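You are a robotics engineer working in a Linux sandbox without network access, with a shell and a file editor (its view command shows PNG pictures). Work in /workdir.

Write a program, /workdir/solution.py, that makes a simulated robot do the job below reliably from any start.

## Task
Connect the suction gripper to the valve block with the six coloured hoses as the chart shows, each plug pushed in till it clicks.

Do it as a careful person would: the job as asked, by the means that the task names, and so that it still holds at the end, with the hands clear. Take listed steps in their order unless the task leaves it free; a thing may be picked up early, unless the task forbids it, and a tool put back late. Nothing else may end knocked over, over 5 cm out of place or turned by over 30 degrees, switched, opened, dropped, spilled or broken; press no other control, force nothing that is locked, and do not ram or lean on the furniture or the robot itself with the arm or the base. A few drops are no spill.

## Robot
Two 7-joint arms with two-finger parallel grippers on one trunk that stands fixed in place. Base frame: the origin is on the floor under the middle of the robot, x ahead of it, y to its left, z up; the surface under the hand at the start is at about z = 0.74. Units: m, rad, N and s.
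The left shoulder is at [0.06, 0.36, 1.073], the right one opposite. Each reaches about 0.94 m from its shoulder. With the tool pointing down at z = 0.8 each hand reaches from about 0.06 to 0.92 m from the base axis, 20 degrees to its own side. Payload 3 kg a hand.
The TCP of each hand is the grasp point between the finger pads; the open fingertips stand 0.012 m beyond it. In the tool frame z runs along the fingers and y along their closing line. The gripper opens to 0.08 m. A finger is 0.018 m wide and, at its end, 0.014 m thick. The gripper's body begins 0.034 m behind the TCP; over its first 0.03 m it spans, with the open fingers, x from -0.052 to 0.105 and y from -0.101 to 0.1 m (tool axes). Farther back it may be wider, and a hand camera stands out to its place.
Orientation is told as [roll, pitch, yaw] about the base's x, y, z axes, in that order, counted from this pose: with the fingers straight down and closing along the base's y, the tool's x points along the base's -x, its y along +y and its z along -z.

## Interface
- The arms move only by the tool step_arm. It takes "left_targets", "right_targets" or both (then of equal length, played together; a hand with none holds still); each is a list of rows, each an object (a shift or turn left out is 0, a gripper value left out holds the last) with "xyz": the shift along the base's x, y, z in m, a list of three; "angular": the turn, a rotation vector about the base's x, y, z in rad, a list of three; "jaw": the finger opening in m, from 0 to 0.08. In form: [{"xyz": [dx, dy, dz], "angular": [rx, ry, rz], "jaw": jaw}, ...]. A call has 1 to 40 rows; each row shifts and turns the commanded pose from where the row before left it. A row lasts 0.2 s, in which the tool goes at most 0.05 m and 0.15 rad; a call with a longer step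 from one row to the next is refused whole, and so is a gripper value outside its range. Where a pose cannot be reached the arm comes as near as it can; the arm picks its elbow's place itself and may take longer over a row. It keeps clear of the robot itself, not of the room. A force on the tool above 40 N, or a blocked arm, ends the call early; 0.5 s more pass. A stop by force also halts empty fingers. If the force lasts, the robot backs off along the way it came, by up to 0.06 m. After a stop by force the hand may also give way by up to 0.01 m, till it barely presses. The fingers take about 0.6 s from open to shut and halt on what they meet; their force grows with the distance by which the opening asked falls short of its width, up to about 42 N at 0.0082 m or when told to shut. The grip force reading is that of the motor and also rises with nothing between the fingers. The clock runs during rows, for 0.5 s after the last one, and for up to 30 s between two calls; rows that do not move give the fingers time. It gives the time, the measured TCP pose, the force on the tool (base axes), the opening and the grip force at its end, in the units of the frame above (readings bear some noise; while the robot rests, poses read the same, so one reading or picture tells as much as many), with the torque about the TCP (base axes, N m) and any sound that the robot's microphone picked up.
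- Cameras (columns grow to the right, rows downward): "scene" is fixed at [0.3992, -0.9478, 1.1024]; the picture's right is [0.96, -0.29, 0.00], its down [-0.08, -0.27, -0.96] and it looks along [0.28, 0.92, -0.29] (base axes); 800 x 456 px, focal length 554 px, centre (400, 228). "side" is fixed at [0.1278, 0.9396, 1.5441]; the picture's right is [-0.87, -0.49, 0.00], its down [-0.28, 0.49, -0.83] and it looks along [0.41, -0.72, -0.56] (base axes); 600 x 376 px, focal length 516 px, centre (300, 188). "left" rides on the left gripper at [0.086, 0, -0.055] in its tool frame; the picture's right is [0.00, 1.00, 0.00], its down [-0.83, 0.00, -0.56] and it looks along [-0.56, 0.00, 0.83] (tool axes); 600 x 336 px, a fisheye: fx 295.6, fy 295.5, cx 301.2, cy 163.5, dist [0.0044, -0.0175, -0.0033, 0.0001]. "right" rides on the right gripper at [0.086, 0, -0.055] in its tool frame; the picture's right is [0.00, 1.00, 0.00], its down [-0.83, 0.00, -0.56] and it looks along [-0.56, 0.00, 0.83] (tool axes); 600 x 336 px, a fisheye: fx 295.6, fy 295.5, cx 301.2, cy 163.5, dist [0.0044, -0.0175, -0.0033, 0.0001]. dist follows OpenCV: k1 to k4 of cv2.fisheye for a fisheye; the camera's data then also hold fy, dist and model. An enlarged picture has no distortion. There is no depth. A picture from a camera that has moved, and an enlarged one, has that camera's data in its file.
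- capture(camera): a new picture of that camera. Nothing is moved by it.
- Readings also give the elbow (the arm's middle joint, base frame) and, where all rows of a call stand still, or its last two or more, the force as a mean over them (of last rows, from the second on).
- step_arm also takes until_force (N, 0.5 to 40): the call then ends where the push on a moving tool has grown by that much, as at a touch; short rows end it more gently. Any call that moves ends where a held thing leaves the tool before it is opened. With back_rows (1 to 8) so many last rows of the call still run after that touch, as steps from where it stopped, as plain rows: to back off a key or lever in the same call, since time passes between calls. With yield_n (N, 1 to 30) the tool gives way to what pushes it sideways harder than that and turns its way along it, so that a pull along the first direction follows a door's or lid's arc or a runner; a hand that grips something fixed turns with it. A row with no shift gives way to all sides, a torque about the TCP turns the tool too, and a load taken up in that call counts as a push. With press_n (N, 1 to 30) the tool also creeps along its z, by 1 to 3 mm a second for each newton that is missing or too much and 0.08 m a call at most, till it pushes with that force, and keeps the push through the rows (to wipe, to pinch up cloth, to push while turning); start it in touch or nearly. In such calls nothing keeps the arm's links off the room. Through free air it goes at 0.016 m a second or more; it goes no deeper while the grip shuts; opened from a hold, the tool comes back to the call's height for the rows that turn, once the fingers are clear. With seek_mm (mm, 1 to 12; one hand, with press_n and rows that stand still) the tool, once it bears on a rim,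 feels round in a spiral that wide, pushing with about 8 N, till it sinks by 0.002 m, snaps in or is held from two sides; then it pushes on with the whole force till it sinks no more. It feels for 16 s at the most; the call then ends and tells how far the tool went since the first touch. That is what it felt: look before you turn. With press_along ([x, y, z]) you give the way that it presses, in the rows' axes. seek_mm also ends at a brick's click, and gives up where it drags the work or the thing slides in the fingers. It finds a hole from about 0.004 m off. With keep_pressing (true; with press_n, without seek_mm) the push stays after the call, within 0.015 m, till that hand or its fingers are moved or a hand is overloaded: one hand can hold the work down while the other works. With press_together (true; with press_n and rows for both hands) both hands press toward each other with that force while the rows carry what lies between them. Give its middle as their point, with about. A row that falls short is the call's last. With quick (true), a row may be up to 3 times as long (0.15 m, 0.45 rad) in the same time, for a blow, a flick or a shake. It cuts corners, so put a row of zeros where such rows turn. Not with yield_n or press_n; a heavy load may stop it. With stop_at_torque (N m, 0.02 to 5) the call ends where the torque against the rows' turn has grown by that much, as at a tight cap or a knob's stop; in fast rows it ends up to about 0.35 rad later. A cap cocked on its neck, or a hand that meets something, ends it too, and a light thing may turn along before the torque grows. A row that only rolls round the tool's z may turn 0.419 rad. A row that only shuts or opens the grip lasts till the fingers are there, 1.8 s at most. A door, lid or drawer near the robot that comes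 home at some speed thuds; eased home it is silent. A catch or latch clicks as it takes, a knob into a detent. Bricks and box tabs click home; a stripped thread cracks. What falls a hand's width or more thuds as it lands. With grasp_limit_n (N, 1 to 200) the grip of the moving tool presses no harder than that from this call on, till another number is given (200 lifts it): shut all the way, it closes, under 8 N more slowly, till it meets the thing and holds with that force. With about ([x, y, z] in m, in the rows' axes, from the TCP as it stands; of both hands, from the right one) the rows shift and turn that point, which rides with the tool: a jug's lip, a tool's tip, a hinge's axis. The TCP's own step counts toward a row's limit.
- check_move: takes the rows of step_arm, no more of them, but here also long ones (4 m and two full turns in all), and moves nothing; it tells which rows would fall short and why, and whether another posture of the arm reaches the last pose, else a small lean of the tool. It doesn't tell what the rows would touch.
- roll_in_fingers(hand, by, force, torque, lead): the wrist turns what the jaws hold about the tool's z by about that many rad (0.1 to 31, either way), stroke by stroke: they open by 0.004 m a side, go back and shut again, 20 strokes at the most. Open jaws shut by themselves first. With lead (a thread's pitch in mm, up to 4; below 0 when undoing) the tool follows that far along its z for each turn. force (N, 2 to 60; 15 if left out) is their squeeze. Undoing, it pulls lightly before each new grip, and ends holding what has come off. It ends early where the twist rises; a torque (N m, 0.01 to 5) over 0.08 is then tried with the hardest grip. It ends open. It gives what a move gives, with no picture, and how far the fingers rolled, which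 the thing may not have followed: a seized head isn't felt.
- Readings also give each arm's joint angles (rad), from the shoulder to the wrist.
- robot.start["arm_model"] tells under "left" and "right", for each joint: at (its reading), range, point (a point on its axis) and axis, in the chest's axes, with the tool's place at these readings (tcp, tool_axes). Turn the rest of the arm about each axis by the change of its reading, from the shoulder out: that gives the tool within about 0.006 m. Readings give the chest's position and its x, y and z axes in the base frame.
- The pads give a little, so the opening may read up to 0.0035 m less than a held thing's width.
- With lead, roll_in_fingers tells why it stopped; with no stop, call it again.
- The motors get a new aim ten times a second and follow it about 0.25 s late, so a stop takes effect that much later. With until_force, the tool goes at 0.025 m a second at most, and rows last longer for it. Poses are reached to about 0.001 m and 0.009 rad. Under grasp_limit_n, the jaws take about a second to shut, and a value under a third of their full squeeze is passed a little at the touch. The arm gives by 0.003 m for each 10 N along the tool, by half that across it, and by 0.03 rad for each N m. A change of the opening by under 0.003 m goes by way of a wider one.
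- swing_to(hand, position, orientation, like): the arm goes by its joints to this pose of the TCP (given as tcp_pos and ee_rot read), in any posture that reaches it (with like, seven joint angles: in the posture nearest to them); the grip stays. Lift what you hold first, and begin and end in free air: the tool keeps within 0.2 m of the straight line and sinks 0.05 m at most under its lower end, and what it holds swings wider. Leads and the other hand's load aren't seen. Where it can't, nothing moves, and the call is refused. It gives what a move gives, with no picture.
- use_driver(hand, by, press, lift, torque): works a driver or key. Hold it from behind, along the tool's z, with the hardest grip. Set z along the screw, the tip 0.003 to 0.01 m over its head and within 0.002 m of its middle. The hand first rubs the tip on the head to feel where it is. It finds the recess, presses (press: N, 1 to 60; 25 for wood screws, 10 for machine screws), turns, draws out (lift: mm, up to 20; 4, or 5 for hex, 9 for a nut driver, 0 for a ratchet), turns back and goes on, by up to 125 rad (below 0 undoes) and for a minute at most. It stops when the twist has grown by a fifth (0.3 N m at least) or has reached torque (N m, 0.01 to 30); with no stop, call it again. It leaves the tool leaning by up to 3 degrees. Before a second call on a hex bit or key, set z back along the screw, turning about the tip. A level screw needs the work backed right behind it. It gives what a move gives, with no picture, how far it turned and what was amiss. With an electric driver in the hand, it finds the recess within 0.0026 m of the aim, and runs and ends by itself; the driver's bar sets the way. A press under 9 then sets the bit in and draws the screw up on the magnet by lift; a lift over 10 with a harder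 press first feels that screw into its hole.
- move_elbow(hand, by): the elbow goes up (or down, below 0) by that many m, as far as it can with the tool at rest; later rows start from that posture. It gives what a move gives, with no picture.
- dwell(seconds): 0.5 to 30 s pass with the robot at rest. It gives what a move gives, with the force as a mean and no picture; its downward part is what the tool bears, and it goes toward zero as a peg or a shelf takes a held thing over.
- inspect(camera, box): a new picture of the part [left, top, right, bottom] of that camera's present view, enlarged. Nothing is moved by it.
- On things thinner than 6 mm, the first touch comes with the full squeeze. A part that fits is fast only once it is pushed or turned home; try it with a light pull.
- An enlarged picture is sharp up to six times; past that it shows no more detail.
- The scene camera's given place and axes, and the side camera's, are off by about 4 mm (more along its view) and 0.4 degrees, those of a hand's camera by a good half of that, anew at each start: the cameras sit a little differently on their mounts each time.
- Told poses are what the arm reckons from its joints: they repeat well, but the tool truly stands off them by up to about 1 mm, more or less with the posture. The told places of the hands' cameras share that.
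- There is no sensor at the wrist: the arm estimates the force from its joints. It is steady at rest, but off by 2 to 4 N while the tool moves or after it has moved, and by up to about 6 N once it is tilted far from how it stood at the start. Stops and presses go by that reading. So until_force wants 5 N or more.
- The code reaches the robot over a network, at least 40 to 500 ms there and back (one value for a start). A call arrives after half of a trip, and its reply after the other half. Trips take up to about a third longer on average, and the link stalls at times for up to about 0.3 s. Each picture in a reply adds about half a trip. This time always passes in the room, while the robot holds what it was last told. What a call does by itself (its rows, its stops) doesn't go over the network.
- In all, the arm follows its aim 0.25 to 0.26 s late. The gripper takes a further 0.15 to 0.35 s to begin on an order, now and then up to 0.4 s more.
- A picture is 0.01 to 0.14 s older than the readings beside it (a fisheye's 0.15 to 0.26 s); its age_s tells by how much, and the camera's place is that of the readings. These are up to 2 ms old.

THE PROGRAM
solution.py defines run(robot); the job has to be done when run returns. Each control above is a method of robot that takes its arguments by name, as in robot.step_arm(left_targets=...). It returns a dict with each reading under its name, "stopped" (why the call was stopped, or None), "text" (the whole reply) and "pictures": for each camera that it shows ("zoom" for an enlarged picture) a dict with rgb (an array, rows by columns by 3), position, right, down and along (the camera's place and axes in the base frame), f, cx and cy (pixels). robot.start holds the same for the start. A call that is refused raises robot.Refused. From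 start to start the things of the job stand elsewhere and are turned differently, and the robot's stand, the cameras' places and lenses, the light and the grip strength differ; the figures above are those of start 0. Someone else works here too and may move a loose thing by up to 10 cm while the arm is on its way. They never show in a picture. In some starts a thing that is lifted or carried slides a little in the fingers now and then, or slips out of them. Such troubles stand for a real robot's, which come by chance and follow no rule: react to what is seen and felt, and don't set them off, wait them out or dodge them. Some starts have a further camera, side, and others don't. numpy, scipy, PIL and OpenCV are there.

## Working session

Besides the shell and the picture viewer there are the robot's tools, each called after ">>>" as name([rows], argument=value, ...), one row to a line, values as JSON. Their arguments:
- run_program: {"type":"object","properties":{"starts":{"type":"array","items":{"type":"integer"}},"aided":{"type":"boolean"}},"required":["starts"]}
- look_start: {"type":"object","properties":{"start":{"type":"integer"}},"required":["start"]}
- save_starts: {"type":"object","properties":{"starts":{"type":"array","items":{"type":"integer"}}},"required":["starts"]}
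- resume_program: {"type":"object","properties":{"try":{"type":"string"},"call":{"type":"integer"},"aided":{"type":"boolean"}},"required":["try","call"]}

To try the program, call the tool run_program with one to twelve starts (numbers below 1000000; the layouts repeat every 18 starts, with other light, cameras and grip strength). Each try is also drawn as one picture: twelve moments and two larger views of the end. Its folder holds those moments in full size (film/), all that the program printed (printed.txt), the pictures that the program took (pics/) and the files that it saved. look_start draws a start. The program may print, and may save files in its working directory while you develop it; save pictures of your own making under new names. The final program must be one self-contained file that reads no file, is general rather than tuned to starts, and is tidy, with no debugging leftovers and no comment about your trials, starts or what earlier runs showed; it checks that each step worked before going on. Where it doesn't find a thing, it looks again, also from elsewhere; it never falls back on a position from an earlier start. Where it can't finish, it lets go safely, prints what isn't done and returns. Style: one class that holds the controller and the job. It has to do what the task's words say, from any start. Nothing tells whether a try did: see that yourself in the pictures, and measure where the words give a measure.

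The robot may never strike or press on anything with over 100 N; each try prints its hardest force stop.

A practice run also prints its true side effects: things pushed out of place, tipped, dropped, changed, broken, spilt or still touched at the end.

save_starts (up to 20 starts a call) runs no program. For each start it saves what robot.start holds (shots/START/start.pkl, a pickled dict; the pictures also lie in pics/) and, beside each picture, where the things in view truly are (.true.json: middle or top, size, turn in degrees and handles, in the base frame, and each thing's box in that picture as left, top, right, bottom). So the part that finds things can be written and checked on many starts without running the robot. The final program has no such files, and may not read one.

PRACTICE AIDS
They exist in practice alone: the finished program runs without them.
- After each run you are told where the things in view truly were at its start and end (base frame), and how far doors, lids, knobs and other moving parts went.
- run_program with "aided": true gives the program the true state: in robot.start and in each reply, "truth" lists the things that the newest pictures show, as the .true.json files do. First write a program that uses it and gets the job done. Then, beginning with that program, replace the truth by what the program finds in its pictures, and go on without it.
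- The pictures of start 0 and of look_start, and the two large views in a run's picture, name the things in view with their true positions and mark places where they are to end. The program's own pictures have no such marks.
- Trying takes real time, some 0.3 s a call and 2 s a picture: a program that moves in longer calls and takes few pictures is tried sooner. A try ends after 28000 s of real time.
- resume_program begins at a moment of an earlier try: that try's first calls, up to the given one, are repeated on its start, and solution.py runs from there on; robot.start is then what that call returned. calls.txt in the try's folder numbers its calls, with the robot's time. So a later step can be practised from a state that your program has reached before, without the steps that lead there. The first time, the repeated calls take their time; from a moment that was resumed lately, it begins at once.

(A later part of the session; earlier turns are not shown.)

```bash
cd /workdir && cat src/a_geom.py && cat v/stretch2.py && cat v/e1.py
```

```text
"""Connects the suction gripper to the valve block with six hoses, as the chart shows.

The hand cameras find the ports, read the chart and map the hoses. Each hose is taken by its
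plugs, one in each hand, and each plug is pushed in till it clicks. A plug that the hand cannot
get at is first drawn or carried by its hose to a free place on the table. If one plug of a hose
is lost when the other is already in, that one is pulled out again and the hose is done anew.

A pose is [x, y, z, yaw, tilt, lean]. At yaw 0 the hand camera looks along the base's x; tilt
tips the hand back toward its camera, and lean tips it toward one of its fingers.
"""
import contextlib
import functools
import itertools
from types import SimpleNamespace as Record

import cv2
import numpy as np
from scipy import ndimage
from scipy.optimize import linear_sum_assignment, minimize
from scipy.spatial import cKDTree
from scipy.spatial.transform import Rotation

HANDS = ("left", "right")
SIDE = {"left": 1.0, "right": -1.0}
OTHER = {"left": "right", "right": "left"}
HUES = {"red": 1.0, "orange": 22.0, "yellow": 53.0, "green": 133.0, "blue": 220.0}
COLOURS = (*HUES, "black")
LETTERS = "ABCDEF"

# Sizes of the work, in m.
TABLE = 0.74
PLUG_RADIUS = 0.007
PLUG_HALF = 0.0235
HOSE_RADIUS = 0.0025
HOSE_LENGTH = 0.58
PORT_HEIGHT = 0.035
PORT_PITCH = 0.038
RING_RADIUS = 0.0075
SEATED = 0.011  # from a port's ring to the middle of a plug that has clicked home
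CHART_SIZE = (0.42, 0.297)
CHART_LEAN = np.radians(30)
BAR_LENGTH, BAR_PITCH, BAR_WIDTH, LOWEST_BAR, LETTER_COLUMN = 0.233, 0.0304, 0.021, 0.065, 0.142

# Sizes of the robot, in m.
FINGERTIP, FINGER_HALF_WIDTH, FINGER_THICKNESS = 0.012, 0.009, 0.014
WRIST_BACK, WRIST_ASIDE, WRIST_REACH, WRIST_SPACING = 0.207, 0.088, 0.713, 0.27
PAD_SPACING = 0.092  # between the middles of the open pads
PAD_MIDDLE = np.array([0.0, 0.0392, 0.0966])  # where a true hand camera sees them, in its axes
CAMERA_AXES = np.array([[0.0, 1.0, 0.0], [-0.83, 0.0, -0.56], [-0.56, 0.0, 0.83]])  # in the tool frame
TOOL_DOWN = np.diag([-1.0, 1.0, -1.0])

GRIP_BACK = 0.009  # a plug is gripped this far behind its middle, to be pushed in
NOSE = 0.014  # or this far before it, to be pulled out of a corner
DEEP, SHALLOW = 0.0008, 0.0045  # the fingertips' height in a plug's grip; a shallow one passes over hoses
READY_TILTS = (0.26, 0.38, 0.15)  # with these, the hand clears the block as it pushes a plug in
DRAWN_SPAN = 0.595  # on the table, from a plug that is drawn by its hose to the hand that draws it
# A hand's distance from the far plug, and its height, as it lays down a hose that hangs from it.
UNREELING = np.array([(0.055, 0.65), (0.07, 0.57), (0.2, 0.46), (0.36, 0.31), (0.5, 0.18), (0.59, 0.095)])
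HOVER = 0.06  # the last look before a grip is taken from this far above it
STANDOFF = 0.021  # a plug is pushed in from this far before its seat
DRAWING_HEIGHT = TABLE + 0.095
TRAVEL_HEIGHT = TABLE + 0.15
SURVEY_HEIGHT = TABLE + 0.295
UP = np.array([0.0, 0.0, 1.0])
SEARCH_AREA = (0.62, 0.98), (-0.65, 0.65)  # the spans of x and y in which the blocks are looked for

# How long the robot keeps at it.
PATIENCE = 24  # turns at a hose in all; a turn in which no hose is found counts as five
MOST_STEPS = 26  # looks, grips and draws in one turn

# The costs of grips, by which the robot chooses among them; a plug that lies free costs 0.
CROSSED_COST = 4.0  # added where a connected hose would come between the fingers, and might be pulled out
HOPELESS_COST = 7.0


# ---------------------------------------------------------------------------- geometry

def unit(angle):
    """The direction in the table's plane that has this angle to the base's x."""
    return np.stack([np.cos(angle), np.sin(angle)], -1)


def ahead(angle):
    """The same as unit, with a z."""
    return np.array([np.cos(angle), np.sin(angle), 0.0])


def distance(one, other):
    """The distance between two places or poses, as seen from above."""
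    return np.linalg.norm(one[:2] - other[:2])


def bearing(vector):
    return np.arctan2(vector[..., 1], vector[..., 0])


def wrap(angle, middle=0.0):
    """The same angle, within half a turn of middle."""
    return (angle - middle + np.pi) % (2 * np.pi) - np.pi + middle


def make_pose(place, yaw=0.0, tilt=0.0, lean=0.0):
    return np.array([*place, yaw, tilt, lean], float)


def shifted(pose, by):
    return pose + np.array([*by, 0.0, 0.0, 0.0])


def at_height(pose, z):
    return shifted(pose, UP * (z - pose[2]))


def tool_axes(pose):
    return Rotation.from_euler("ZYX", pose[3:] * [1, -1, 1]).as_matrix() @ TOOL_DOWN


def lattice(*spans, step=0.012):
    """Points that fill a box, given as a (low, high) span for each axis."""
    ticks = [np.linspace(low, high, int(np.ceil(abs(high - low) / step)) + 1) for low, high in spans]
    return np.stack(np.meshgrid(*ticks, indexing="ij"), -1).reshape(-1, len(spans))


@functools.lru_cache
def hand_parts(jaw):
    """The two fingers, the body, the camera, the box opposite it and the wrist, as points in the tool frame."""
    finger = np.vstack([lattice((-0.009, 0.009), (0.0, FINGER_THICKNESS), (-0.008, FINGERTIP)),
                        lattice((-0.011, 0.011), (0.0, 0.026), (-0.034, -0.034))]) + [0, jaw / 2, 0]
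    body = np.vstack([lattice((-0.022, 0.022), (-0.102, 0.102), (-0.034, -0.034)),
                      lattice((-0.031, 0.031), (-0.103, 0.103), (-0.1, -0.06), step=0.03)])
    camera = lattice((0.072, 0.105), (-0.02, 0.02), (-0.085, -0.048), step=0.02)
    box = lattice((-0.052, -0.033), (-0.019, 0.019), (-0.084, -0.047), step=0.02)
    wrist = lattice((-0.05, 0.05), (-0.05, 0.05), (-0.26, -0.12), step=0.1)
    return [finger, finger * [1, -1, 1], body, camera, box, wrist]


def carried(pose, points):
    """Where points of the tool frame lie with the tool at this pose."""
    return pose[:3] + points @ tool_axes(pose).T


def hand_points(pose, jaw=0.03):
    return carried(pose, np.vstack(hand_parts(round(jaw, 3))))


def hands_apart(poses):
    """Whether the left hand lies wholly to the left of the right one, with room for the forearms."""
    if len(poses) < 2:
        return True
    left, right = (hand_points(poses[hand])[:, 1] for hand in HANDS)
    wrists = [carried(poses[hand], -WRIST_BACK * UP)[1] for hand in HANDS]
    return left.min() > right.max() + 0.04 and wrists[0] - wrists[1] > WRIST_SPACING


def make_box(origin, axes, *spans):
    """A solid that covers the given spans along the rows of axes, counted from origin."""
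    low, high = np.array(spans, float).T
    return Record(middle=origin + (low + high) / 2 @ axes, axes=axes, half=(high - low) / 2)


def box_corners(box):
    return box.middle + np.array(list(itertools.product((-1, 1), repeat=3))) * box.half @ box.axes


def gap_to(points, boxes):
    """The least distance from the points to any of the boxes; below 0 inside one."""
    return min((np.abs((points - box.middle) @ box.axes.T) - box.half).max(-1).min() for box in boxes)


def level_axes(yaw):
    """Rows: ahead, to the left, up."""
    return np.array([ahead(yaw), ahead(yaw + np.pi / 2), UP])


def port_places(row):
    """The six ports of a row that has its middle at [x, y, yaw], from left to right."""
    offsets = np.outer(PORT_PITCH * (2.5 - np.arange(6)), ahead(row[2] + np.pi / 2))
    return offsets + [row[0], row[1], TABLE + PORT_HEIGHT]


def block_solids(row, suction):
    """The body of a block, with the suction gripper's cups or with the valve block's valves and feet."""
    body, cups = ((0.0, 0.075), (-0.127, 0.127), (0.0, 0.071)), ((0.031, 0.07), (-0.113, 0.113), (0.0, 0.103))
    valves, feet = ((0.024, 0.07), (-0.111, 0.111), (0.0, 0.093)), ((0.02, 0.06), (-0.147, 0.147), (0.0, 0.012))
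    return [make_box(np.array([row[0], row[1], TABLE]), level_axes(row[2]), *spans)
            for spans in ((body, cups) if suction else (body, valves, feet))]


def plug_solid(port, yaw):
    """A plug that is in a port, with the space below it."""
    return make_box(port, level_axes(yaw), (-0.034, 0.0), (-0.006, 0.006), (-PORT_HEIGHT, 0.001))


def chart_points(chart, across, up):
    """Points on the face of a chart that stands at [x, y, yaw]; across runs to its right."""
    x, y, yaw = np.moveaxis(np.asarray(chart), -1, 0)[..., None]
    back = up * np.sin(CHART_LEAN)
    return np.stack(np.broadcast_arrays(x + across * np.sin(yaw) + back * np.cos(yaw),
                                        y - across * np.cos(yaw) + back * np.sin(yaw),
                                        TABLE + up * np.cos(CHART_LEAN)), -1)


def chart_solid(chart):
    foot, right, top = chart_points(chart, np.array([0.0, 1.0, 0.0]), np.array([0.0, 0.0, 1.0]))
    axes = np.array([right - foot, top - foot, np.cross(top - foot, right - foot)])
    return make_box(foot, axes, (-CHART_SIZE[0] / 2, CHART_SIZE[0] / 2), (0.0, CHART_SIZE[1]), (0.0, 0.02))


def polish(score, guess, scale):
    """The values near guess with the highest score; scale is the size of the first steps."""
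    size = len(guess)
    found = minimize(lambda step: -score(guess + step * scale), np.zeros(size), method="Nelder-Mead",
                     options={"initial_simplex": np.vstack([np.zeros(size), np.eye(size)]),
                              "xatol": 0.03, "fatol": 1e-4, "maxfev": 70 * size})
    return guess + found.x * scale, -found.fun


import sys; sys.path.insert(0,'/workdir')
from offline import *
R=pickle.load(open('v/stretch.pkl','rb'))
PAT=PLUG_PATTERN
def profile(e):
    p=e['plug']; s=np.arange(-0.04,0.04,0.0005); c=np.arange(-0.011,0.0111,0.0005)
    g=np.stack(np.meshgrid(s,c,indexing='ij'),-1).reshape(-1,2)
    pts=local_points(p.middle,p.heading,g); px=((pts-e['origin'])/0.0006)[...,::-1]
    return s,[sample(l.astype(np.float32),px).reshape(len(s),len(c)) for l in e['layers']], np.stack([sample(e['image'][...,k],px).reshape(len(s),len(c)) for k in range(3)],-1)
rows=[]
for e in R:
    s,(own,brass),im=profile(e)
    w=own.sum(1)*0.5
    both=np.maximum(own,brass)[:,18:27].max(1)
    k=np.argmax((s>0.012)&(both<0.4)); tip=s[k]*1e3
    wide=(own[:,[14,30]].min(1)>0.5)|((own[:,12:16].max(1)>.5)&(own[:,29:33].max(1)>.5))
    j=np.flatnonzero((s<-0.008)&~wide); rear=s[j[-1]]*1e3 if len(j) else np.nan
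    e['tip'],e['rear'],e['im']=tip,rear,im
    rows.append((tip,rear,tip-rear,e['steps'][-1][0],e['steps'][-1][2],len(e['steps']),e['ok']))
A=np.array(rows,float)
for kind in ('READY','SHALLOW'):
  for col in COLOURS:
    m=np.array([e['kind']==kind and e['colour']==col for e in R])&(A[:,5]==1)
    print(kind,col,m.sum(),*['%s'%np.nanpercentile(A[m,k],[2,16,50,84,98]).round(1) for k in (0,1,2,3)])
bad=[e for e in R if len(e['steps'])>1 or e['steps'][0][0]>7]
for e in sorted(bad,key=lambda e:(e['ok'],-len(e['steps']))): print(e['run'][-12:],e['pic'],e['hand'],e['colour'][:3],e['kind'][0],'%.2f tip %.1f rear %.1f len %.1f'%(e['plug'].clarity,e['tip'],e['rear'],e['tip']-e['rear']),e['ok'],' '.join('%.0f,%.0f,%.0f'%tuple(x) for x in e['steps'][:3]))
bad=sorted(bad,key=lambda e:(e['ok'],-len(e['steps'])))[:40]
T=[cv2.putText(cv2.resize(e['im'].astype(np.uint8).transpose(1,0,2)[...,::-1].copy(),None,fx=2,fy=2),e['run'][-3:]+e['pic'],(2,10),0,.4,(255,0,255),1) for e in bad]
T+=[T[0]*0]*(-len(T)%4)
cv2.imwrite('v/a.png',np.vstack([np.hstack(T[i:i+4]) for i in range(0,len(T),4)]))
import os
def zoom(job, hand, tag):
    p = job.robot.start["pictures"]["scene"] if "scene" in job.robot.start.get("pictures", {}) else None
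    r = job.robot.capture(camera="scene"); p = r["pictures"]["scene"]
    c = project(p, job.pose[hand][:3] * [1, 1, 0] + [0, 0, max(job.reply[hand + "_tcp_pos"][2] - 0.005, 0.75)])
    c = np.minimum(c, [735, 415])
    s = 60 if hand == "right" else 30
    z = job.robot.inspect(camera="scene", box=[int(c[0] - s), int(c[1] - s * .6), int(c[0] + s), int(c[1] + s * .6)])["pictures"]["zoom"]
    cv2.imwrite("z_%s.png" % tag, z["rgb"][:, :, ::-1])
def show(job, hand, tag):
    r = job.reply; print(tag, r[hand + "_tcp_pos"], r[hand + "_width"], r[hand + "_force"], r[hand + "_grip_force"], job.heard, r["stopped"])
def run(robot):
    job = resumed(robot, "/workdir/runs/027_start384/v0225.pkl"); hand = "right"
    pose = make_pose([0.6723, -0.5669, 0.7547], -0.679, 0.26)
    job.pose[hand] = shifted(pose, UP * 0.02); job.axes[hand] = tool_axes(pose)
    grip = Record(colour="yellow", pose=pose.copy(), ready=True, radius=PLUG_RADIUS, cost=0, slack=GRIP_BACK, heading=-0.679, jaw=0.026)
    zoom(job, hand, "0above")
    job.go(hand, shifted(pose, UP * 0.0045), pace=0.002, until_force=8); show(job, hand, "high")
    job.step({hand: [{"jaw": 0.0}]}, grasp_limit_n=3); show(job, hand, "light")
    zoom(job, hand, "1light")
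    job.go(hand, shifted(pose, -UP * 0.0015), pace=0.0015); show(job, hand, "pressed")
    zoom(job, hand, "2pressed")
    job.step({hand: [{"jaw": 0.0}]}, grasp_limit_n=200); show(job, hand, "tight")
    grip.width = job.reply[hand + "_width"]; grip.pose[2] = job.reply[hand + "_tcp_pos"][2]; job.held[hand] = grip
    job.carry_to_ports("yellow"); zoom(job, hand, "3carried")
    step = job.step
    def logged(rows, **k):
        r = step(rows, **k)
        if k: show(job, hand, str(list(k)))
        return r
    job.step = logged
    try: job.push_in(hand, "yellow"); print("clicked")
    except Setback as e: print(e)
```

```bash
cd /workdir && cat src/b_vision.py
```

```text
# ---------------------------------------------------------------------------- pictures

def camera_axes(picture):
    return np.array([picture["right"], picture["down"], picture["along"]])


def lens_scale(picture, angle):
    """The distance from a fisheye picture's centre, in focal lengths, of a ray at this angle."""
    return angle * np.polyval([*picture["dist"][::-1], 1.0], np.minimum(angle, 1.3) ** 2)


def project(picture, points):
    """The pixels (column, row) at which a picture shows these points."""
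    local = (points - picture["position"]) @ camera_axes(picture).T
    if picture.get("model") == "fisheye":
        radius = np.hypot(local[..., 0], local[..., 1]) + 1e-9
        scale = lens_scale(picture, np.arctan2(radius, local[..., 2])) / radius
    else:
        scale = 1 / np.maximum(local[..., 2], 1e-3)
    focal = [picture["f"], picture.get("fy", picture["f"])]
    return (local[..., :2] * scale[..., None] * focal + [picture["cx"], picture["cy"]]).astype(np.float32)


def pixel_ray(picture, pixel):
    """The ray through a pixel of a fisheye picture, in the camera's axes."""
    offset = (np.asarray(pixel) - [picture["cx"], picture["cy"]]) / [picture["f"], picture["fy"]]
    angles = np.linspace(0, 1.2, 400)
    angle = np.interp(np.linalg.norm(offset), lens_scale(picture, angles), angles)
    return np.array([*(np.sin(angle) * offset / np.linalg.norm(offset)), np.cos(angle)])


def sample(image, pixels):
    return ndimage.map_coordinates(image, [pixels[..., 1], pixels[..., 0]], order=1)


def blur(image, sigma):
    return cv2.GaussianBlur(image.astype(np.float32), (0, 0), sigma)


def disc(radius):
    return cv2.getStructuringElement(cv2.MORPH_ELLIPSE, (2 * int(round(radius)) + 1,) * 2)


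def ramp(value, zero, one):
    return np.clip((value - zero) / (one - zero), 0, 1).astype(np.float32)


def balanced(picture):
    """The picture with the colour of its bright ground, table or paper, taken as white."""
    rgb = picture["rgb"].astype(np.float32)
    pixels = rgb[::3, ::3].reshape(-1, 3)
    level = pixels.min(1)
    low, high = np.percentile(level, [65, 95])
    return rgb / np.maximum(np.median(pixels[(level >= low) & (level <= high)], 0), 1.0)


def colour_layers(image, light=1.0):
    """How much each pixel of a balanced image looks like each hose colour, and like brass."""
    hue, saturation, value = cv2.split(cv2.cvtColor(np.maximum(image, 0), cv2.COLOR_RGB2HSV))
    chroma = saturation * value / light
    vivid = ramp(chroma, 0.12, 0.24) * ramp(saturation, 0.22, 0.42)

    glare = 3.0 * ramp(value / light, 0.8, 0.95) * ramp(saturation, 0.6, 0.75)  # strong light raises the hue

    def near(middle, width):
        return ramp(np.abs((hue - middle + 180) % 360 - 180), width + 2.5, width - 2.5)

    widths = {"red": 10.5, "orange": 9.5, "yellow": 7.5, "green": 35.0, "blue": 30.0}
    layers = {colour: vivid * near(HUES[colour] + glare, widths[colour] + glare) for colour in HUES}
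    layers["black"] = ramp(value / light, 0.62, 0.45) * ramp(chroma, 0.2, 0.12)
    layers["brass"] = ramp(chroma, 0.08, 0.2) * ramp(saturation, 0.18, 0.35) * near(42.0, 11.0)
    return layers


def camera_error(pictures):
    """How far a hand camera truly sits from its told place, in its own axes.

    The open finger pads are the only things that stay dark in all of its pictures."""
    brightest = blur(np.max([balanced(picture).mean(2) for picture in pictures], 0), 1.0)
    picture, rays, areas = pictures[0], [], []
    for sign in (-1, 1):
        pad = PAD_MIDDLE + [sign * PAD_SPACING / 2, 0, 0]
        column, row = project(picture, picture["position"] + pad @ camera_axes(picture)).astype(int)
        left, top = column - 45, row - 50
        window = brightest[top:row + 50, left:column + 45]
        dark = (window < np.percentile(window, 10) + 0.2).astype(np.uint8)
        count, _, stats, middles = cv2.connectedComponentsWithStats(
            cv2.morphologyEx(dark, cv2.MORPH_OPEN, disc(2)))
        if count < 2:
            return np.zeros(3)
        largest = 1 + np.argmax(stats[1:, cv2.CC_STAT_AREA])
        areas.append(stats[largest, cv2.CC_STAT_AREA])
        rays.append(pixel_ray(picture, middles[largest] + [left, top]))
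    error = PAD_MIDDLE - (rays[0] + rays[1]) / 2 * PAD_SPACING / (rays[1][0] - rays[0][0])
    return error if max(areas) < 1.2 * min(areas) and np.abs(error).max() < 0.01 else np.zeros(3)


# ---------------------------------------------------------------------------- ports and chart

def ring_points(places, yaw, radius):
    turn = np.linspace(0, 2 * np.pi, 14, endpoint=False)[:, None]
    return places[..., None, :] + radius * (np.cos(turn) * ahead(yaw + np.pi / 2) + np.sin(turn) * UP)


def ring_scores(picture, brass, places, yaw):
    """How well the picture shows a port's brass ring at each of these places."""
    inner, ring, outer = (sample(brass, project(picture, ring_points(places, yaw, radius))).mean(-1)
                          for radius in (0.002, RING_RADIUS, 0.0135))
    return ring - 0.5 * inner - outer


def brass_of(picture):
    return blur(colour_layers(balanced(picture))["brass"], 0.7)


def spot_ports(pictures):
    """The two likeliest rows of ports in the pictures, each by the hand on its side."""
    step = 0.002
    xs, ys = (np.arange(*span, step) for span in SEARCH_AREA)
    grid = np.stack(np.broadcast_arrays(xs[:, None], ys, TABLE + PORT_HEIGHT), -1)
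    rings = np.max([ring_scores(picture, brass_of(picture), grid, 0.0) for picture in pictures], 0, initial=0) ** 0.7
    yaws = np.arange(-0.3, 0.31, 0.03)
    patterns = [np.round(port_places([0, 0, yaw])[:, :2] / step).astype(int) for yaw in yaws]
    totals = np.array([sum(np.roll(rings, -offset, (0, 1)) for offset in pattern) for pattern in patterns])
    rows = []
    for _ in HANDS:
        k, i, j = np.unravel_index(totals.argmax(), totals.shape)
        rows.append(np.array([xs[i], ys[j], yaws[k]]))
        totals[:, :, np.abs(ys - ys[j]) < 7 * PORT_PITCH] = 0
    return dict(zip(HANDS, sorted(rows, key=lambda row: -row[1])))


def fit_ports(picture, row):
    """The row of ports that best fits a close picture, and the score of its faintest ring."""
    brass = brass_of(picture)

    def scores(row):
        return ring_scores(picture, brass, port_places(row), row[2])

    guesses = row + lattice((-0.01, 0.01), (-0.008, 0.008), (0.0, 0.0), step=0.002)
    row = max(guesses, key=lambda row: scores(row).mean())
    row, _ = polish(lambda row: scores(row).mean(), row, np.array([0.001, 0.001, 0.01]))
    return row, scores(row).min()


def plugs_shown(picture, row, ports):
    """By colour, how well a picture shows the plug right at its port, where it is once it has clicked home."""
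    image = balanced(picture)
    layers = {**colour_layers(image), "black": ramp(image.max(2), 0.29, 0.21)}
    spots = lattice((-0.012, -0.008), (-0.002, 0.002), (0.006, 0.006), step=0.002) @ level_axes(row[2])
    pixels = project(picture, port_places(row)[:, None] + spots)
    return {colour: sample(layers[colour], pixels[port]).mean() for colour, port in ports.items()}


def block_shade(picture, row):
    """The brightness of a block's face between its ports."""
    ports = port_places(row)
    return float(np.median(sample(balanced(picture).mean(2), project(picture, (ports[1:] + ports[:-1]) / 2))))


BAR_HEIGHTS = LOWEST_BAR + BAR_PITCH * np.arange(5, -1, -1)


def find_chart(picture, x_span, y_span):
    """The chart's place [x, y, yaw], the colours of its bars from the top down, and how sure they are."""
    layers = colour_layers(balanced(picture))
    layers = [blur(layers[colour], 1.0) for colour in COLOURS]
    painted = np.max(layers, 0)
    along = np.array([-0.108, -0.085, -0.06, 0.06, 0.085, 0.108])
    rim = BAR_WIDTH / 2 - 0.003
    bars = [a.ravel() for a in np.broadcast_arrays(along, BAR_HEIGHTS[:, None] + rim * np.array([1, -1] * 3))]
    gaps = [a.ravel() for a in np.broadcast_arrays(along[::5], np.r_[BAR_HEIGHTS + BAR_PITCH / 2, 0.045][:, None])]
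    ends = [a.ravel() for a in np.broadcast_arrays((BAR_LENGTH / 2 + 0.007) * np.array([-1, 1]), BAR_HEIGHTS[:, None])]

    def matches(chart):
        pixels = project(picture, chart_points(chart, *bars))
        return np.stack([sample(layer, pixels).reshape(*pixels.shape[:-2], 6, 6).mean(-1) for layer in layers], -1)

    def score(chart):
        match = matches(chart)
        blank = sum(sample(painted, project(picture, chart_points(chart, *part))).mean(-1) for part in (gaps, ends))
        return match.max(-1).mean(-1) + match.max(-2).mean(-1) - 0.6 * blank

    guesses = lattice(x_span, np.array(y_span) / 3, (-0.05, 0.05), step=0.007) * [1, 3, 14]
    starts = guesses[np.argsort(-score(guesses))[:4]]
    chart, _ = max((polish(score, start, np.array([0.004, 0.01, 0.04])) for start in starts), key=lambda fit: fit[1])
    match = matches(chart)
    rows, columns = linear_sum_assignment(-match)
    return chart, [COLOURS[k] for k in columns], np.sort(match[rows, columns])[1]


def letter_shapes():
    """The capitals A to F, 36 px high."""
    def arc(x, y, rx, ry, first, last):
        return [(x + rx * np.cos(a), y + ry * np.sin(a)) for a in np.radians(np.linspace(first, last, 12))]

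    strokes = {
        "A": [[(-13, 15), (0, -15), (13, 15)], [(-9, 6), (9, 6)]],
        "B": [[(-11, 15), (-11, -15), *arc(2, -8, 8, 7, -90, 90), (-11, -1), *arc(3, 7, 9, 8, -90, 90), (-11, 15)]],
        "C": [arc(1, 0, 13, 15, 35, 325)],
        "D": [[(-11, 15), (-11, -15), *arc(-1, 0, 13, 15, -90, 90), (-11, 15)]],
        "E": [[(11, -15), (-10, -15), (-10, 15), (11, 15)], [(-10, 0), (9, 0)]],
        "F": [[(11, -15), (-9, -15), (-9, 15)], [(-9, 1), (10, 1)]]}
    shapes = []
    for letter in LETTERS:
        ink = np.zeros((46, 46), np.uint8)
        cv2.polylines(ink, [np.int32(np.round(line)) + 23 for line in strokes[letter]], False, 1, 5)
        shapes.append(blur(ink, 2.0))
    return shapes


def read_letters(picture, chart):
    """The number of the letter beside each bar, and by how much this reading beats the next best."""
    grey = balanced(picture).mean(2)
    across, up = np.meshgrid(np.arange(-56, 57) * 0.00061, np.arange(38, -35, -1) * 0.00061)
    match = np.zeros((6, 6))
    for k, height in enumerate(BAR_HEIGHTS):
        points = chart_points(chart, LETTER_COLUMN + across.ravel(), height + up.ravel())
        cell = blur(-sample(grey, project(picture, points)).reshape(across.shape), 1.0)
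        match[k] = [cv2.matchTemplate(cell, shape, cv2.TM_CCOEFF_NORMED).max() for shape in letter_shapes()]
    orders = np.array(list(itertools.permutations(range(6))))
    totals = match[np.arange(6), orders].sum(1)
    best, second = np.argsort(-totals)[:2]
    legible = np.sort(match[np.arange(6), orders[best]])[1] > 0.55
    return list(orders[best]), (totals[best] - totals[second]) * legible


# ---------------------------------------------------------------------------- hoses

def hidden_pixels(picture, outlines):
    """The pixels that lie outside the lens or behind one of the convex things outlined by points."""
    hidden = np.ones(picture["rgb"].shape[:2], np.uint8)
    cv2.circle(hidden, (int(picture["cx"]), int(picture["cy"])), int(picture["f"]), 0, -1)
    for points in outlines:
        if len(points) <= 8:  # only a box's corners; its edges bulge in a fisheye picture
            points = np.linspace(points[:, None], points[None], 5).reshape(-1, 3)
        offsets = points - picture["position"]
        points = points[offsets @ picture["along"] > 0.3 * np.linalg.norm(offsets, axis=1)]
        if len(points) > 2:
            cv2.fillConvexPoly(hidden, cv2.convexHull(np.int32(project(picture, points))), 1)
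    hidden[[0, -1]] = hidden[:, [0, -1]] = 1
    return cv2.dilate(hidden, disc(2))


def table_outline(bright, step):
    """The part of a map that is table: the hull of its largest bright patch, without the thin legs."""
    patches = cv2.morphologyEx(cv2.morphologyEx(bright.astype(np.uint8), cv2.MORPH_CLOSE, disc(0.005 / step)),
                               cv2.MORPH_OPEN, np.ones((int(0.04 / step) | 1,) * 2, np.uint8))
    table = np.zeros_like(patches)
    outlines, _ = cv2.findContours(patches, cv2.RETR_EXTERNAL, cv2.CHAIN_APPROX_SIMPLE)
    if outlines:
        cv2.fillConvexPoly(table, cv2.convexHull(max(outlines, key=cv2.contourArea)), 1)
    return table > 0


def bulky_things(view):
    """The ground covered by the plugs in a map, each with the raised bit of hose behind it."""
    side = np.array([(0.0235, 0.003), (0.011, 0.007), (-0.018, 0.007), (-0.024, 0.003), (-0.035, 0.002)])
    outline, bulky = np.vstack([side, side[::-1] * [1, -1]]), np.zeros_like(view.things)
    for plug in itertools.chain(*view.plugs.values()):
        if plug.clarity > 1.12:
            corners = (local_points(plug.middle, plug.heading, outline) - view.origin) / view.step
            cv2.fillPoly(bulky, [np.int32(16 * corners[:, ::-1])], 1.0, shift=4)
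    return bulky


def long_strands(layer, step, core):
    """A colour's layer without its specks, the glints on the plugs' brass, and patches that show little core."""
    _, labels, stats, _ = cv2.connectedComponentsWithStats((layer > 0.4).astype(np.uint8))
    lengths = np.hypot(stats[:, cv2.CC_STAT_WIDTH], stats[:, cv2.CC_STAT_HEIGHT]) * step
    cored = np.bincount(labels.ravel(), core.ravel()) > 0.2 * stats[:, cv2.CC_STAT_AREA]
    return layer * (cored & (lengths > 0.032))[labels]


def top_view(pictures, x_span, y_span, step, outlines, height=TABLE + PLUG_RADIUS, wider=None):
    """A map of a level plane, each part taken from the nearest camera that sees it.

    inland is the distance from the table's edge; a close map takes it from a wider one."""
    xs, ys = np.arange(*x_span, step), np.arange(*y_span, step)
    grid = np.stack(np.broadcast_arrays(xs[:, None], ys, height), -1)
    image, nearest = np.ones(grid.shape, np.float32), np.full(grid.shape[:2], np.inf)
    for picture in pictures:
        pixels = project(picture, grid)
        hidden = cv2.remap(hidden_pixels(picture, outlines + picture["hands"]), pixels, None, cv2.INTER_NEAREST,
                           borderValue=1)
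        ranges = np.where(hidden, np.inf, np.linalg.norm(grid - picture["position"], axis=-1))
        closer = ranges < nearest
        image[closer] = cv2.remap(balanced(picture), pixels, None, cv2.INTER_CUBIC)[closer]
        nearest = np.minimum(nearest, ranges)
    seen = np.isfinite(nearest)
    square = np.ones((int(0.033 / step) | 1,) * 2, np.uint8)
    ground = cv2.morphologyEx(blur(image.min(2), 0.002 / step) * seen, cv2.MORPH_CLOSE, square)
    layers = colour_layers(image, np.maximum(blur(ground, 0.004 / step), 0.5))
    if wider:
        inland = look_up(wider, wider.inland, grid[..., :2])
    else:
        inland = ndimage.distance_transform_edt(table_outline(seen & (image.max(2) > 0.55), step)) * step
    bright = ramp(image.max(2), 0.5, 0.7)
    for name, layer in layers.items():
        layer *= np.where(inland > 0, 1.0, 0.0 if name == "black" else bright)
    deep_black = image.max(2) < (0.21 if wider else 1.0)  # from close by, this tells a black hose from a shadow
    view = Record(origin=np.array([xs[0], ys[0]]), step=step, image=image, seen=seen, layers=layers, inland=inland,
                  things=np.max(list(layers.values()), 0),
                  strands={name: long_strands(layers[name], step, deep_black | (name != "black")) for name in COLOURS})
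    view.plugs = {colour: find_plugs(view, colour) for colour in COLOURS}
    view.bulky = bulky_things(view)
    return view


def look_up(view, layer, places):
    """The values of one of a map's layers at these places."""
    return sample(layer, ((places - view.origin) / view.step)[..., ::-1])


def local_points(middles, headings, offsets):
    """Points at offsets (ahead, to the left) from each middle."""
    headings = np.asarray(headings)[..., None]
    return (np.asarray(middles)[..., None, :] + offsets[:, :1] * unit(headings)
            + offsets[:, 1:] * unit(headings + np.pi / 2))


def both_sides(offsets):
    return np.vstack([offsets, offsets * [1, -1]])


# The looks of a plug: (offsets from its middle, weight of its colour there, weight of brass there).
PLUG_PATTERN = (
    (both_sides(lattice((-0.017, 0.002), (0.003, 0.0055), step=0.004)), 1.0, 0.0),
    (both_sides(lattice((-0.022, 0.006), (0.0095, 0.012), step=0.005)), -0.5, 0.0),
    (both_sides(lattice((-0.032, -0.027), (0.006, 0.006), step=0.003)), -0.15, 0.0),
    (both_sides(lattice((0.009, 0.012), (0.001, 0.005), step=0.004)), -0.2, 0.2),
    (lattice((0.015, 0.023), (-0.001, 0.001), step=0.003), -0.2, 0.25),
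    (lattice((0.033, 0.045), (-0.004, 0.004), step=0.004), -0.3, -0.1),
    (lattice((-0.042, -0.022), (0.0, 0.0), step=0.004), 0.25, 0.0))


def find_plugs(view, colour):
    """The plugs of one colour in a map, the clearest first."""
    own, brass = (blur(view.layers[name], 0.001 / view.step) for name in (colour, "brass"))
    offsets = np.vstack([part for part, _, _ in PLUG_PATTERN])
    weights = np.vstack([np.tile([a, b], (len(part), 1)) / len(part) for part, a, b in PLUG_PATTERN])

    def score(plug):
        places = local_points(plug[..., :2], plug[..., 2], offsets)
        return look_up(view, own, places) @ weights[:, 0] + look_up(view, brass, places) @ weights[:, 1]

    bulk = blur(own, 0.004 / view.step)
    peaks = np.argwhere((bulk > 0.5) & (bulk == cv2.dilate(bulk, np.ones((int(0.016 / view.step) | 1,) * 2))))
    trials = np.array([(*(shift * unit(heading)), heading) for heading in np.radians(np.arange(-180, 180, 10))
                       for shift in (0.0, 0.004, 0.008, 0.012, 0.016)])
    plugs = []
    for peak in sorted(peaks, key=lambda peak: -bulk[tuple(peak)])[:14]:
        guesses = trials + [*(view.origin + peak * view.step), 0]
        scores = score(guesses)
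        if scores.max() > 0.55:
            plug, clarity = polish(score, guesses[scores.argmax()], np.array([0.002, 0.002, 0.08]))
            plugs.append(Record(middle=plug[:2], heading=wrap(plug[2]), clarity=clarity))
    kept = []
    for plug in sorted(plugs, key=lambda plug: -plug.clarity):
        if plug.clarity > 0.8 and all(np.linalg.norm(plug.middle - k.middle) > 0.035 for k in kept):
            kept.append(plug)
    return kept


TRACE_STEP = 0.006


def smooth(course):
    padded = np.pad(course, ((4, 4), (0, 0)), "reflect", reflect_type="odd")
    return ndimage.gaussian_filter1d(padded, 1.2, axis=0)[4:-4]


def trace_hose(view, colour, start, heading, length):
    """Follows a hose from one of its ends, also under other hoses; gives points TRACE_STEP apart."""
    own = blur(view.layers[colour], 0.0018 / view.step)
    unknown = np.maximum(blur(view.things, 0.002 / view.step), ~view.seen)
    gain = 1.5 * own + 0.55 * np.minimum(1.5 * unknown, 1) * (1 - own)
    turns = np.radians([-22, -13, -6, 0, 6, 13, 22])
    paths, headings, totals = np.array([[start]]), np.array([heading]), np.zeros(1)
    for _ in range(int(length / TRACE_STEP)):
        parents = np.repeat(np.arange(len(paths)), len(turns))
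        headings = (headings[:, None] + turns).ravel()
        places = paths[parents, -1] + TRACE_STEP * unit(headings)
        gains = look_up(view, gain, places)
        if paths.shape[1] > 8:
            gains[np.abs(paths[parents, :-6] - places[:, None]).max(2).min(1) < 0.008] = -0.3
        totals = totals[parents] + gains - 2.5 * np.tile(turns, len(paths)) ** 2
        order = np.argsort(-totals)
        cells = np.round(np.column_stack([places / 0.003, headings / 0.2]))[order] @ [1, 1e3, 1e6]
        keep = order[np.sort(np.unique(cells, return_index=True)[1])[:120]]
        paths = np.concatenate([paths[parents[keep]], places[keep, None]], 1)
        headings, totals = headings[keep], totals[keep]
    return smooth(paths[0])


def support(view, colour, course):
    """The share of a course that shows the hose, of as much as is in sight."""
    own = look_up(view, cv2.dilate(view.layers[colour], disc(0.002 / view.step)), course)
    return own.sum() / (look_up(view, view.seen.astype(np.float32), course).sum() + 3)


def hose_end(view, colour, plug, length=HOSE_LENGTH):
    """A plug with the course of its hose."""
    course = trace_hose(view, colour, plug.middle - PLUG_HALF * unit(plug.heading), plug.heading + np.pi, length)
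    return Record(colour=colour, plug=plug, course=course, slack=PLUG_HALF, place=plug.middle,
                  trust=plug.clarity + support(view, colour, course[:35]))


def far_end(colour, course):
    """The end that a hose with this course has, when its plug cannot be made out."""
    return Record(colour=colour, plug=None, course=course[::-1], slack=PLUG_HALF, place=course[-1], trust=0.0)


def find_ends(view, colour, taken=()):
    """The ends of one hose that a map shows, the clearest first, but for those at the taken places."""
    ends = [hose_end(view, colour, plug) for plug in view.plugs[colour][:4]
            if all(distance(plug.middle, place) > 0.06 for place in taken)]
    ends = sorted((end for end in ends if end.trust > 1.6), key=lambda end: -end.trust)
    first = next((end for end in ends if end.plug.clarity > 1.1), None)
    if not first:
        return []
    others = [end for end in ends if end is not first
              and (end.plug.clarity > 1.2 or distance(end.place, first.course[-1]) < 0.07)]
    return [first, *others[:1]]


def bare_ends(view, colour):
    """Where a hose gives out, followed both ways from its longest piece; for when no plug can be made out."""
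    shown = (view.strands[colour] > 0.6) & (view.inland > 0.015)
    pieces, count = ndimage.label(shown)
    if not count:
        return []
    places = view.origin + view.step * np.argwhere(pieces == np.bincount(pieces[shown]).argmax())
    ends = []
    for start in places[places[:, 1].argsort()[[0, -1]]]:
        inward = places[np.linalg.norm(places - start, axis=1) < 0.025].mean(0) - start
        course = trace_hose(view, colour, start, bearing(inward), HOSE_LENGTH + 2 * PLUG_HALF)
        last = np.cumsum(look_up(view, view.layers[colour], course) - 0.3).argmax()
        ends.append(far_end(colour, course[:last + 2]))
    return ends


def stretch_near(view, colour, place, heading, slack):
    """The stretch of hose near a place where it heads for a plug that is slack away, or None."""
    offsets = lattice((-0.012, 0.012), (0.0, 0.0), step=0.004)
    shifts = lattice((0.024, 0.024), (-0.035, 0.035), step=0.001)
    starts = local_points(place, heading, shifts)
    turns = np.linspace(-0.6, 0.6, 9)[:, None]
    own = look_up(view, blur(view.layers[colour], 0.0012 / view.step), local_points(starts, heading + turns, offsets))
    scores = own.mean(-1) - 3 * np.abs(shifts[:, 1])
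    turn, start = np.unravel_index(scores.argmax(), scores.shape)
    if scores.max() < 0.35:
        return None
    course = trace_hose(view, colour, starts[start], heading + turns[turn, 0] + np.pi, 0.06)
    return Record(colour=colour, plug=None, course=course, slack=slack - 0.024, place=place, trust=0.0)


def lying_on(view, end):
    """The colours of the hoses that lie on top of this one."""
    course = ndimage.zoom(end.course, (4, 1), order=1)
    hidden = course[look_up(view, view.layers[end.colour], course) < 0.3]
    return {colour for colour in COLOURS if colour != end.colour
            and (look_up(view, view.layers[colour], hidden) > 0.7).any()}


def side_room(view, things, middles, headings, radius):
    """The free room to the left and to the right of a hose or plug, where the fingers would go."""
    across = np.arange(0.001 + 2.5 * view.step, 0.031, 0.001)
    rooms = []
    for side in (1, -1):
        offsets = np.stack(np.meshgrid(np.linspace(-0.011, 0.011, 12), side * (radius + across)), -1)
        found = look_up(view, things, local_points(middles, headings, offsets.reshape(-1, 2)))
        blocked = found.reshape(len(middles), len(across), -1).max(-1) > 0.55
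        rooms.append(np.where(blocked, across, across[-1]).min(1))
    return np.transpose(rooms)
```

```bash
cd /workdir && cat src/z_dev.py && cat build.sh && cat v/stretch.py && cat mkexp.sh && cat exp_head.py
```

```text
# ===== development logging (not part of the final program)
import time as _t, pickle as _pk, traceback as _tb
np.set_printoptions(precision=4, suppress=True, linewidth=200)
_LOG = open("log.txt", "w"); _T0 = _t.time(); _N = [0]; _J = [None]
_BGR = dict(red=(0,0,255),orange=(0,140,255),yellow=(0,255,255),green=(0,255,0),blue=(255,80,0),black=(255,0,255))
def _log(*a):
    print("%6.1f" % _J[0].reply["clock"], *a, file=_LOG, flush=True)
def _g(g):
    return None if g is None else "%s %s %s d=%.3f jaw=%.3f c=%.2f" % (g.colour, ("SHALLOW" if g.lift == SHALLOW else "READY") if g.ready else "plug" if g.radius > .005 else "hose", g.pose.round(3), g.slack, g.jaw, g.cost)
def _draw(view, ends=(), grips=(), name="map"):
    im = (np.clip(view.image*200, 0, 255)).astype(np.uint8)[:, :, ::-1].copy(); im[view.inland <= 0] //= 2; im[~view.seen] = (90, 60, 60)
    px = lambda p: np.int32(((p-view.origin)/view.step)[..., ::-1]*16)
    for e in ends:
        for q in px(e.course[::2]): cv2.circle(im, tuple(map(int, q)), 10, (255, 255, 255), -1, cv2.LINE_AA, 4)
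        if e.plug: cv2.polylines(im, [px(local_points(e.plug.middle, e.plug.heading, np.array([[-.024,.011],[.01,.011],[.03,0],[.01,-.011],[-.024,-.011]])))], True, _BGR[e.colour], 1, cv2.LINE_AA, 4)
    for g in grips:
        for s in (1, -1):
            cv2.polylines(im, [px(local_points(g.pose[:2], g.pose[3], np.array([[-.009,g.jaw/2],[.009,g.jaw/2],[.009,g.jaw/2+.014],[-.009,g.jaw/2+.014]])*[1,s]))], True, (255,255,0), 1, cv2.LINE_AA, 4)
    _N[0] += 1; f = "m%03d_%s.jpg" % (_N[0], name); cv2.imwrite(f, im[::-1, ::-1], [1, 92]); return f
def _wrap(owner, name, before=None, after=None):
    f = owner[name] if isinstance(owner, dict) else getattr(owner, name)
    def w(*a, **k):
        if before: before(*a, **k)
        try: r = f(*a, **k)
        except Setback as e:
            _log("  !!", name, e); raise
        if after: after(r, *a, **k)
        return r
    owner.__setitem__(name, w) if isinstance(owner, dict) else setattr(owner, name, w)
_C = [0]; _CAP = 1500
class _TimeUp(BaseException): pass
class _Robot:
    def __init__(s, r): s.r = r; s.start = r.start; s.Refused = r.Refused
    def __getattr__(s, n):
        def f(**k):
            if _J[0].reply["clock"] > _CAP: raise _TimeUp
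            _C[0] += 1; r = getattr(s.r, n)(**k)
            if n == "swing_to": _log("SWING", k["hand"], _J[0].reply[k["hand"]+"_joint angles"], r[k["hand"]+"_joint angles"], r["stopped"])
            if n == "step_arm":
                for h in HANDS:
                    if h + "_targets" in k:
                        print("%6.1f     #%d %s n=%d" % (r["clock"], _C[0], h[0], len(k[h+"_targets"])), {a: b for a, b in k.items() if "targets" not in a and a != "press_along"} or "", r[h+"_tcp_pos"], r[h+"_ee_rot"], "err", (1e3*(r[h+"_tcp_pos"]-_J[0].pose[h][:3])).round(1), "F", r[h+"_force"], "w", r[h+"_width"], "J", np.round(r[h+"_joint angles"], 1), file=_LOG)
                x = [l[:110 if "as much as" in l else 400] for l in r["text"].split("\n") if not l.startswith(("left_", "right_", "chest", "clock", "stops so far")) and "joints allow" not in l]
                if x: print("           ", x, file=_LOG)
            return r
        return f
_V = [None, None]
def _fg(r, site, hand, view, end, *a): _V[:] = view, end
_wrap(globals(), "find_grips", after=_fg)
def _mv(r, s, *a, **k):
    _V[:] = r, None
    _pk.dump(dict(args=a[:5], site=s.site, pose=s.pose, held=s.held), open("v%04d.pkl" % s.reply["clock"], "wb"))
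_wrap(HoseJob, "map_of", after=_mv)
_wrap(HoseJob, "find_blocks", after=lambda r, s: _log("blocks", s.site.rows, r, s.camera_error))
_wrap(globals(), "fit_ports", after=lambda r, *a: _log("fit_ports", r))
_wrap(globals(), "read_letters", after=lambda r, *a: _log("letters", r, a[1]))
_wrap(HoseJob, "read_chart", after=lambda r, s, _: _log("chart", s.site.ports))
_F = {}
def _le(r, s, view, colour, **k):
    _F[colour] = r; _log("  ends", colour, {h[0]: (e.place.round(3), round(float(e.trust), 2)) for h, e in r.items()})
    if any(s.held.values()) or view is not s.table_view: _log("   ", _draw(view, r.values()))
_wrap(HoseJob, "loose_ends", after=_le)
_wrap(HoseJob, "next_hose", before=lambda s: _F.clear(), after=lambda r, s: _log("NEXT", r[0], "call", _C[0], _draw(s.table_view, [e for x in _F.values() for e in x.values()], choose_grips(s.site, s.table_view, r[1], {}).values(), "next")))
_wrap(HoseJob, "take", before=lambda s, g: _log("take", {h[0]: _g(x) for h, x in g.items()}))
_wrap(HoseJob, "look_closely", after=lambda r, s, h, g: _log("close", h[0], _g(r), _V[1] and _V[1].plug and round(_V[1].plug.clarity, 2), _draw(_V[0], [_V[1]] if _V[1] else [], [r] if r else [], "close")))
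_wrap(HoseJob, "close_on", after=lambda r, s, h, g, p: _log("gripped" if s.held[h] else "MISSED", h[0], getattr(g, "width", None)))
_wrap(globals(), "plan_laying", after=lambda r, *a: _log("laying", r and {h[0]: p[-1].round(3) for h, p in r.items()}))
_wrap(globals(), "plan_relaying", after=lambda r, *a: _log("RELAY", r and [p[:3].round(2) for p in r]))
_wrap(globals(), "plan_drawing", after=lambda r, *a: _log("drawing", r[0] if r[0] is None else r[0].round(3), round(float(r[1]), 2)))
for _n in ("draw", "lay_out", "lay_down", "put_down", "carry_to_ports", "check_ports", "pull_out"):
    _wrap(HoseJob, _n, before=lambda s, *a, _n=_n, **k: _log(_n, *a, k or ""))
_wrap(HoseJob, "bring_in", after=lambda r, *a: r and _log("BROUGHT IN"))
_wrap(HoseJob, "push_in", before=lambda s, h, c: _log("push_in", h[0], c, "seat", seat_pose(s.site, h, c, s.held[h].pose)))
_wrap(globals(), "plugs_shown", after=lambda r, *a: _log("plugs_shown", {c: round(float(v), 2) for c, v in r.items()}))
import os as _os
_K = int(_os.getcwd().split("start")[-1]) if "start" in _os.getcwd() else 0
_DONE = set()
def _slip(s, h, c):
    n = len(s.site.seated) + 1
    if 500 <= _K < 600 and n in ((2, 8, 12), (4, 7, 10), (2, 6, 10))[_K % 3] and n not in _DONE:
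        _DONE.add(n); _log("INJECT SLIP", h, c)
        s.robot.step_arm(**{h + "_targets": [{"jaw": 0.035}] * 3}); s.reply = s.robot.step_arm(**{h + "_targets": [{"jaw": 0.0}]})
_wrap(HoseJob, "push_in", before=_slip)
_fe = find_ends; _GRIPPED = set()
def find_ends(view, colour, taken=()):
    return [] if 600 <= _K < 700 and colour == COLOURS[_K % 5 + (_K % 5 == 4)] and colour not in _GRIPPED else _fe(view, colour, taken)
_wrap(HoseJob, "close_on", after=lambda r, s, h, g, p: s.held[h] and _GRIPPED.add(g.colour))
_print = print
def print(*a, **k):
    if "file" in k or not str(a[0]).startswith("Trying"): return _print(*a, **k)
    _log(*a)
def run(robot):
    job = HoseJob(_Robot(robot)); _J[0] = job
    try: job.run()
    except _TimeUp: print("TIME CAP", job.unfinished())
    finally:
        _log("END wall %.0f" % (_t.time() - _T0)); print("clock", job.reply["clock"], "wall %.0f" % (_t.time() - _T0))
#!/bin/bash
cd /workdir; cat src/a_geom.py src/b_vision.py src/c_plan.py src/d_job.py > solution.py
[ "$1" = dev ] && cat src/z_dev.py >> solution.py
python -m pyflakes solution.py 2>/dev/null || python -m py_compile solution.py
import sys; sys.path.insert(0,'/workdir')
from offline import *
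from multiprocessing import Pool
def events(run):
    L=open(run+'/log.txt').read().split('\n'); last={}; out=[]
    for i,l in enumerate(L):
        m=re.match(r'\s*([\d.]+) close (.) (\w+) (READY|SHALLOW) \[(.*?)\].* (m\d+)_close',l)
        if m: last[m[2]]=dict(t=float(m[1]),hand=m[2],colour=m[3],kind=m[4],pose=np.array(m[5].split(),float),pic=m[6])
        if 'pull_out' in l: last.pop(l.split()[2][0],None)
        m=re.search(r'push_in (.) (\w+) seat \[(.*)\]',l)
        if m and m[1] in last:
            e=last.pop(m[1]); seat=np.array(m[3].split(),float); e['steps']=[]; e['ok']=False
            for x in L[i+1:i+45]:
                if '!!' in x: break
                if "until_force': 2" in x or 'press_n' in x: e['steps'].append(1e3*(np.array(re.search(r'\} \[(.*?)\]',x)[1].split(','),float)-seat[:3]))
                if 'snap' in x: e['ok']=True; break
            if e['steps']: out.append(e)
    return out
def work(run):
    res=[]
    for e in events(run):
        fs=[f for f in glob.glob(run+'/v*.pkl') if abs(int(f[-8:-4])-int(e['t']))<=1]
        for f in fs:
            d=pickle.load(open(f,'rb')); a=d['args']
            if a[3]>0.001 or distance(np.array([np.mean(a[1]),np.mean(a[2])]),e['pose'])>0.05: continue
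            view=top_view(*a[:4],[box_corners(b) for b in d['site'].solids],*a[4:])
            P=[p for p in view.plugs[e['colour']] if distance(p.middle,e['pose'])<0.03]
            if not P: continue
            e['layers']=[view.layers[e['colour']].astype(np.float16),view.layers['brass'].astype(np.float16)]; e['origin']=view.origin; e['plug']=P[0]; e['run']=run; e['image']=(np.clip(view.image*200,0,255)).astype(np.uint8); e['cam']=a[0][0]['position']
            res.append(e); break
    return res
if __name__=='__main__':
    runs=sorted(sum((glob.glob('/workdir/runs/%s_*'%r) for r in ('023','024','025','026','027')),[]))
    with Pool(4) as p: R=sum(p.map(work,runs),[])
    pickle.dump(R,open('/workdir/v/stretch.pkl','wb')); print(len(R), sum(not e['ok'] for e in R), sum(len(e['steps'])>1 for e in R))
#!/bin/bash
cd /workdir; cat src/a_geom.py src/b_vision.py src/c_plan.py src/d_job.py exp_head.py $1 > solution.py; python -m py_compile solution.py

# ===== experiment harness
import pickle as _pk
np.set_printoptions(precision=3, suppress=True, linewidth=200)
def resumed(robot, pkl):
    d = _pk.load(open(pkl, "rb"))
    job = HoseJob.__new__(HoseJob)
    job.robot, job.reply, job.heard, job.pose, job.axes = robot, robot.start, "", d["pose"], {}
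    for h in HANDS: job.take_reading(h)
    job.site, job.held, job.failures = d["site"], d["held"], dict.fromkeys(COLOURS, 0)
    job.camera_error = {h: np.zeros(3) for h in HANDS}
    return job
def snap(job, tag, cam="scene"):
    job.robot.capture(camera=cam)
    r = job.reply; print(tag, r["clock"], *[(r[h+"_tcp_pos"], r[h+"_width"], r[h+"_force"]) for h in HANDS if job.held[h]], job.heard)
```

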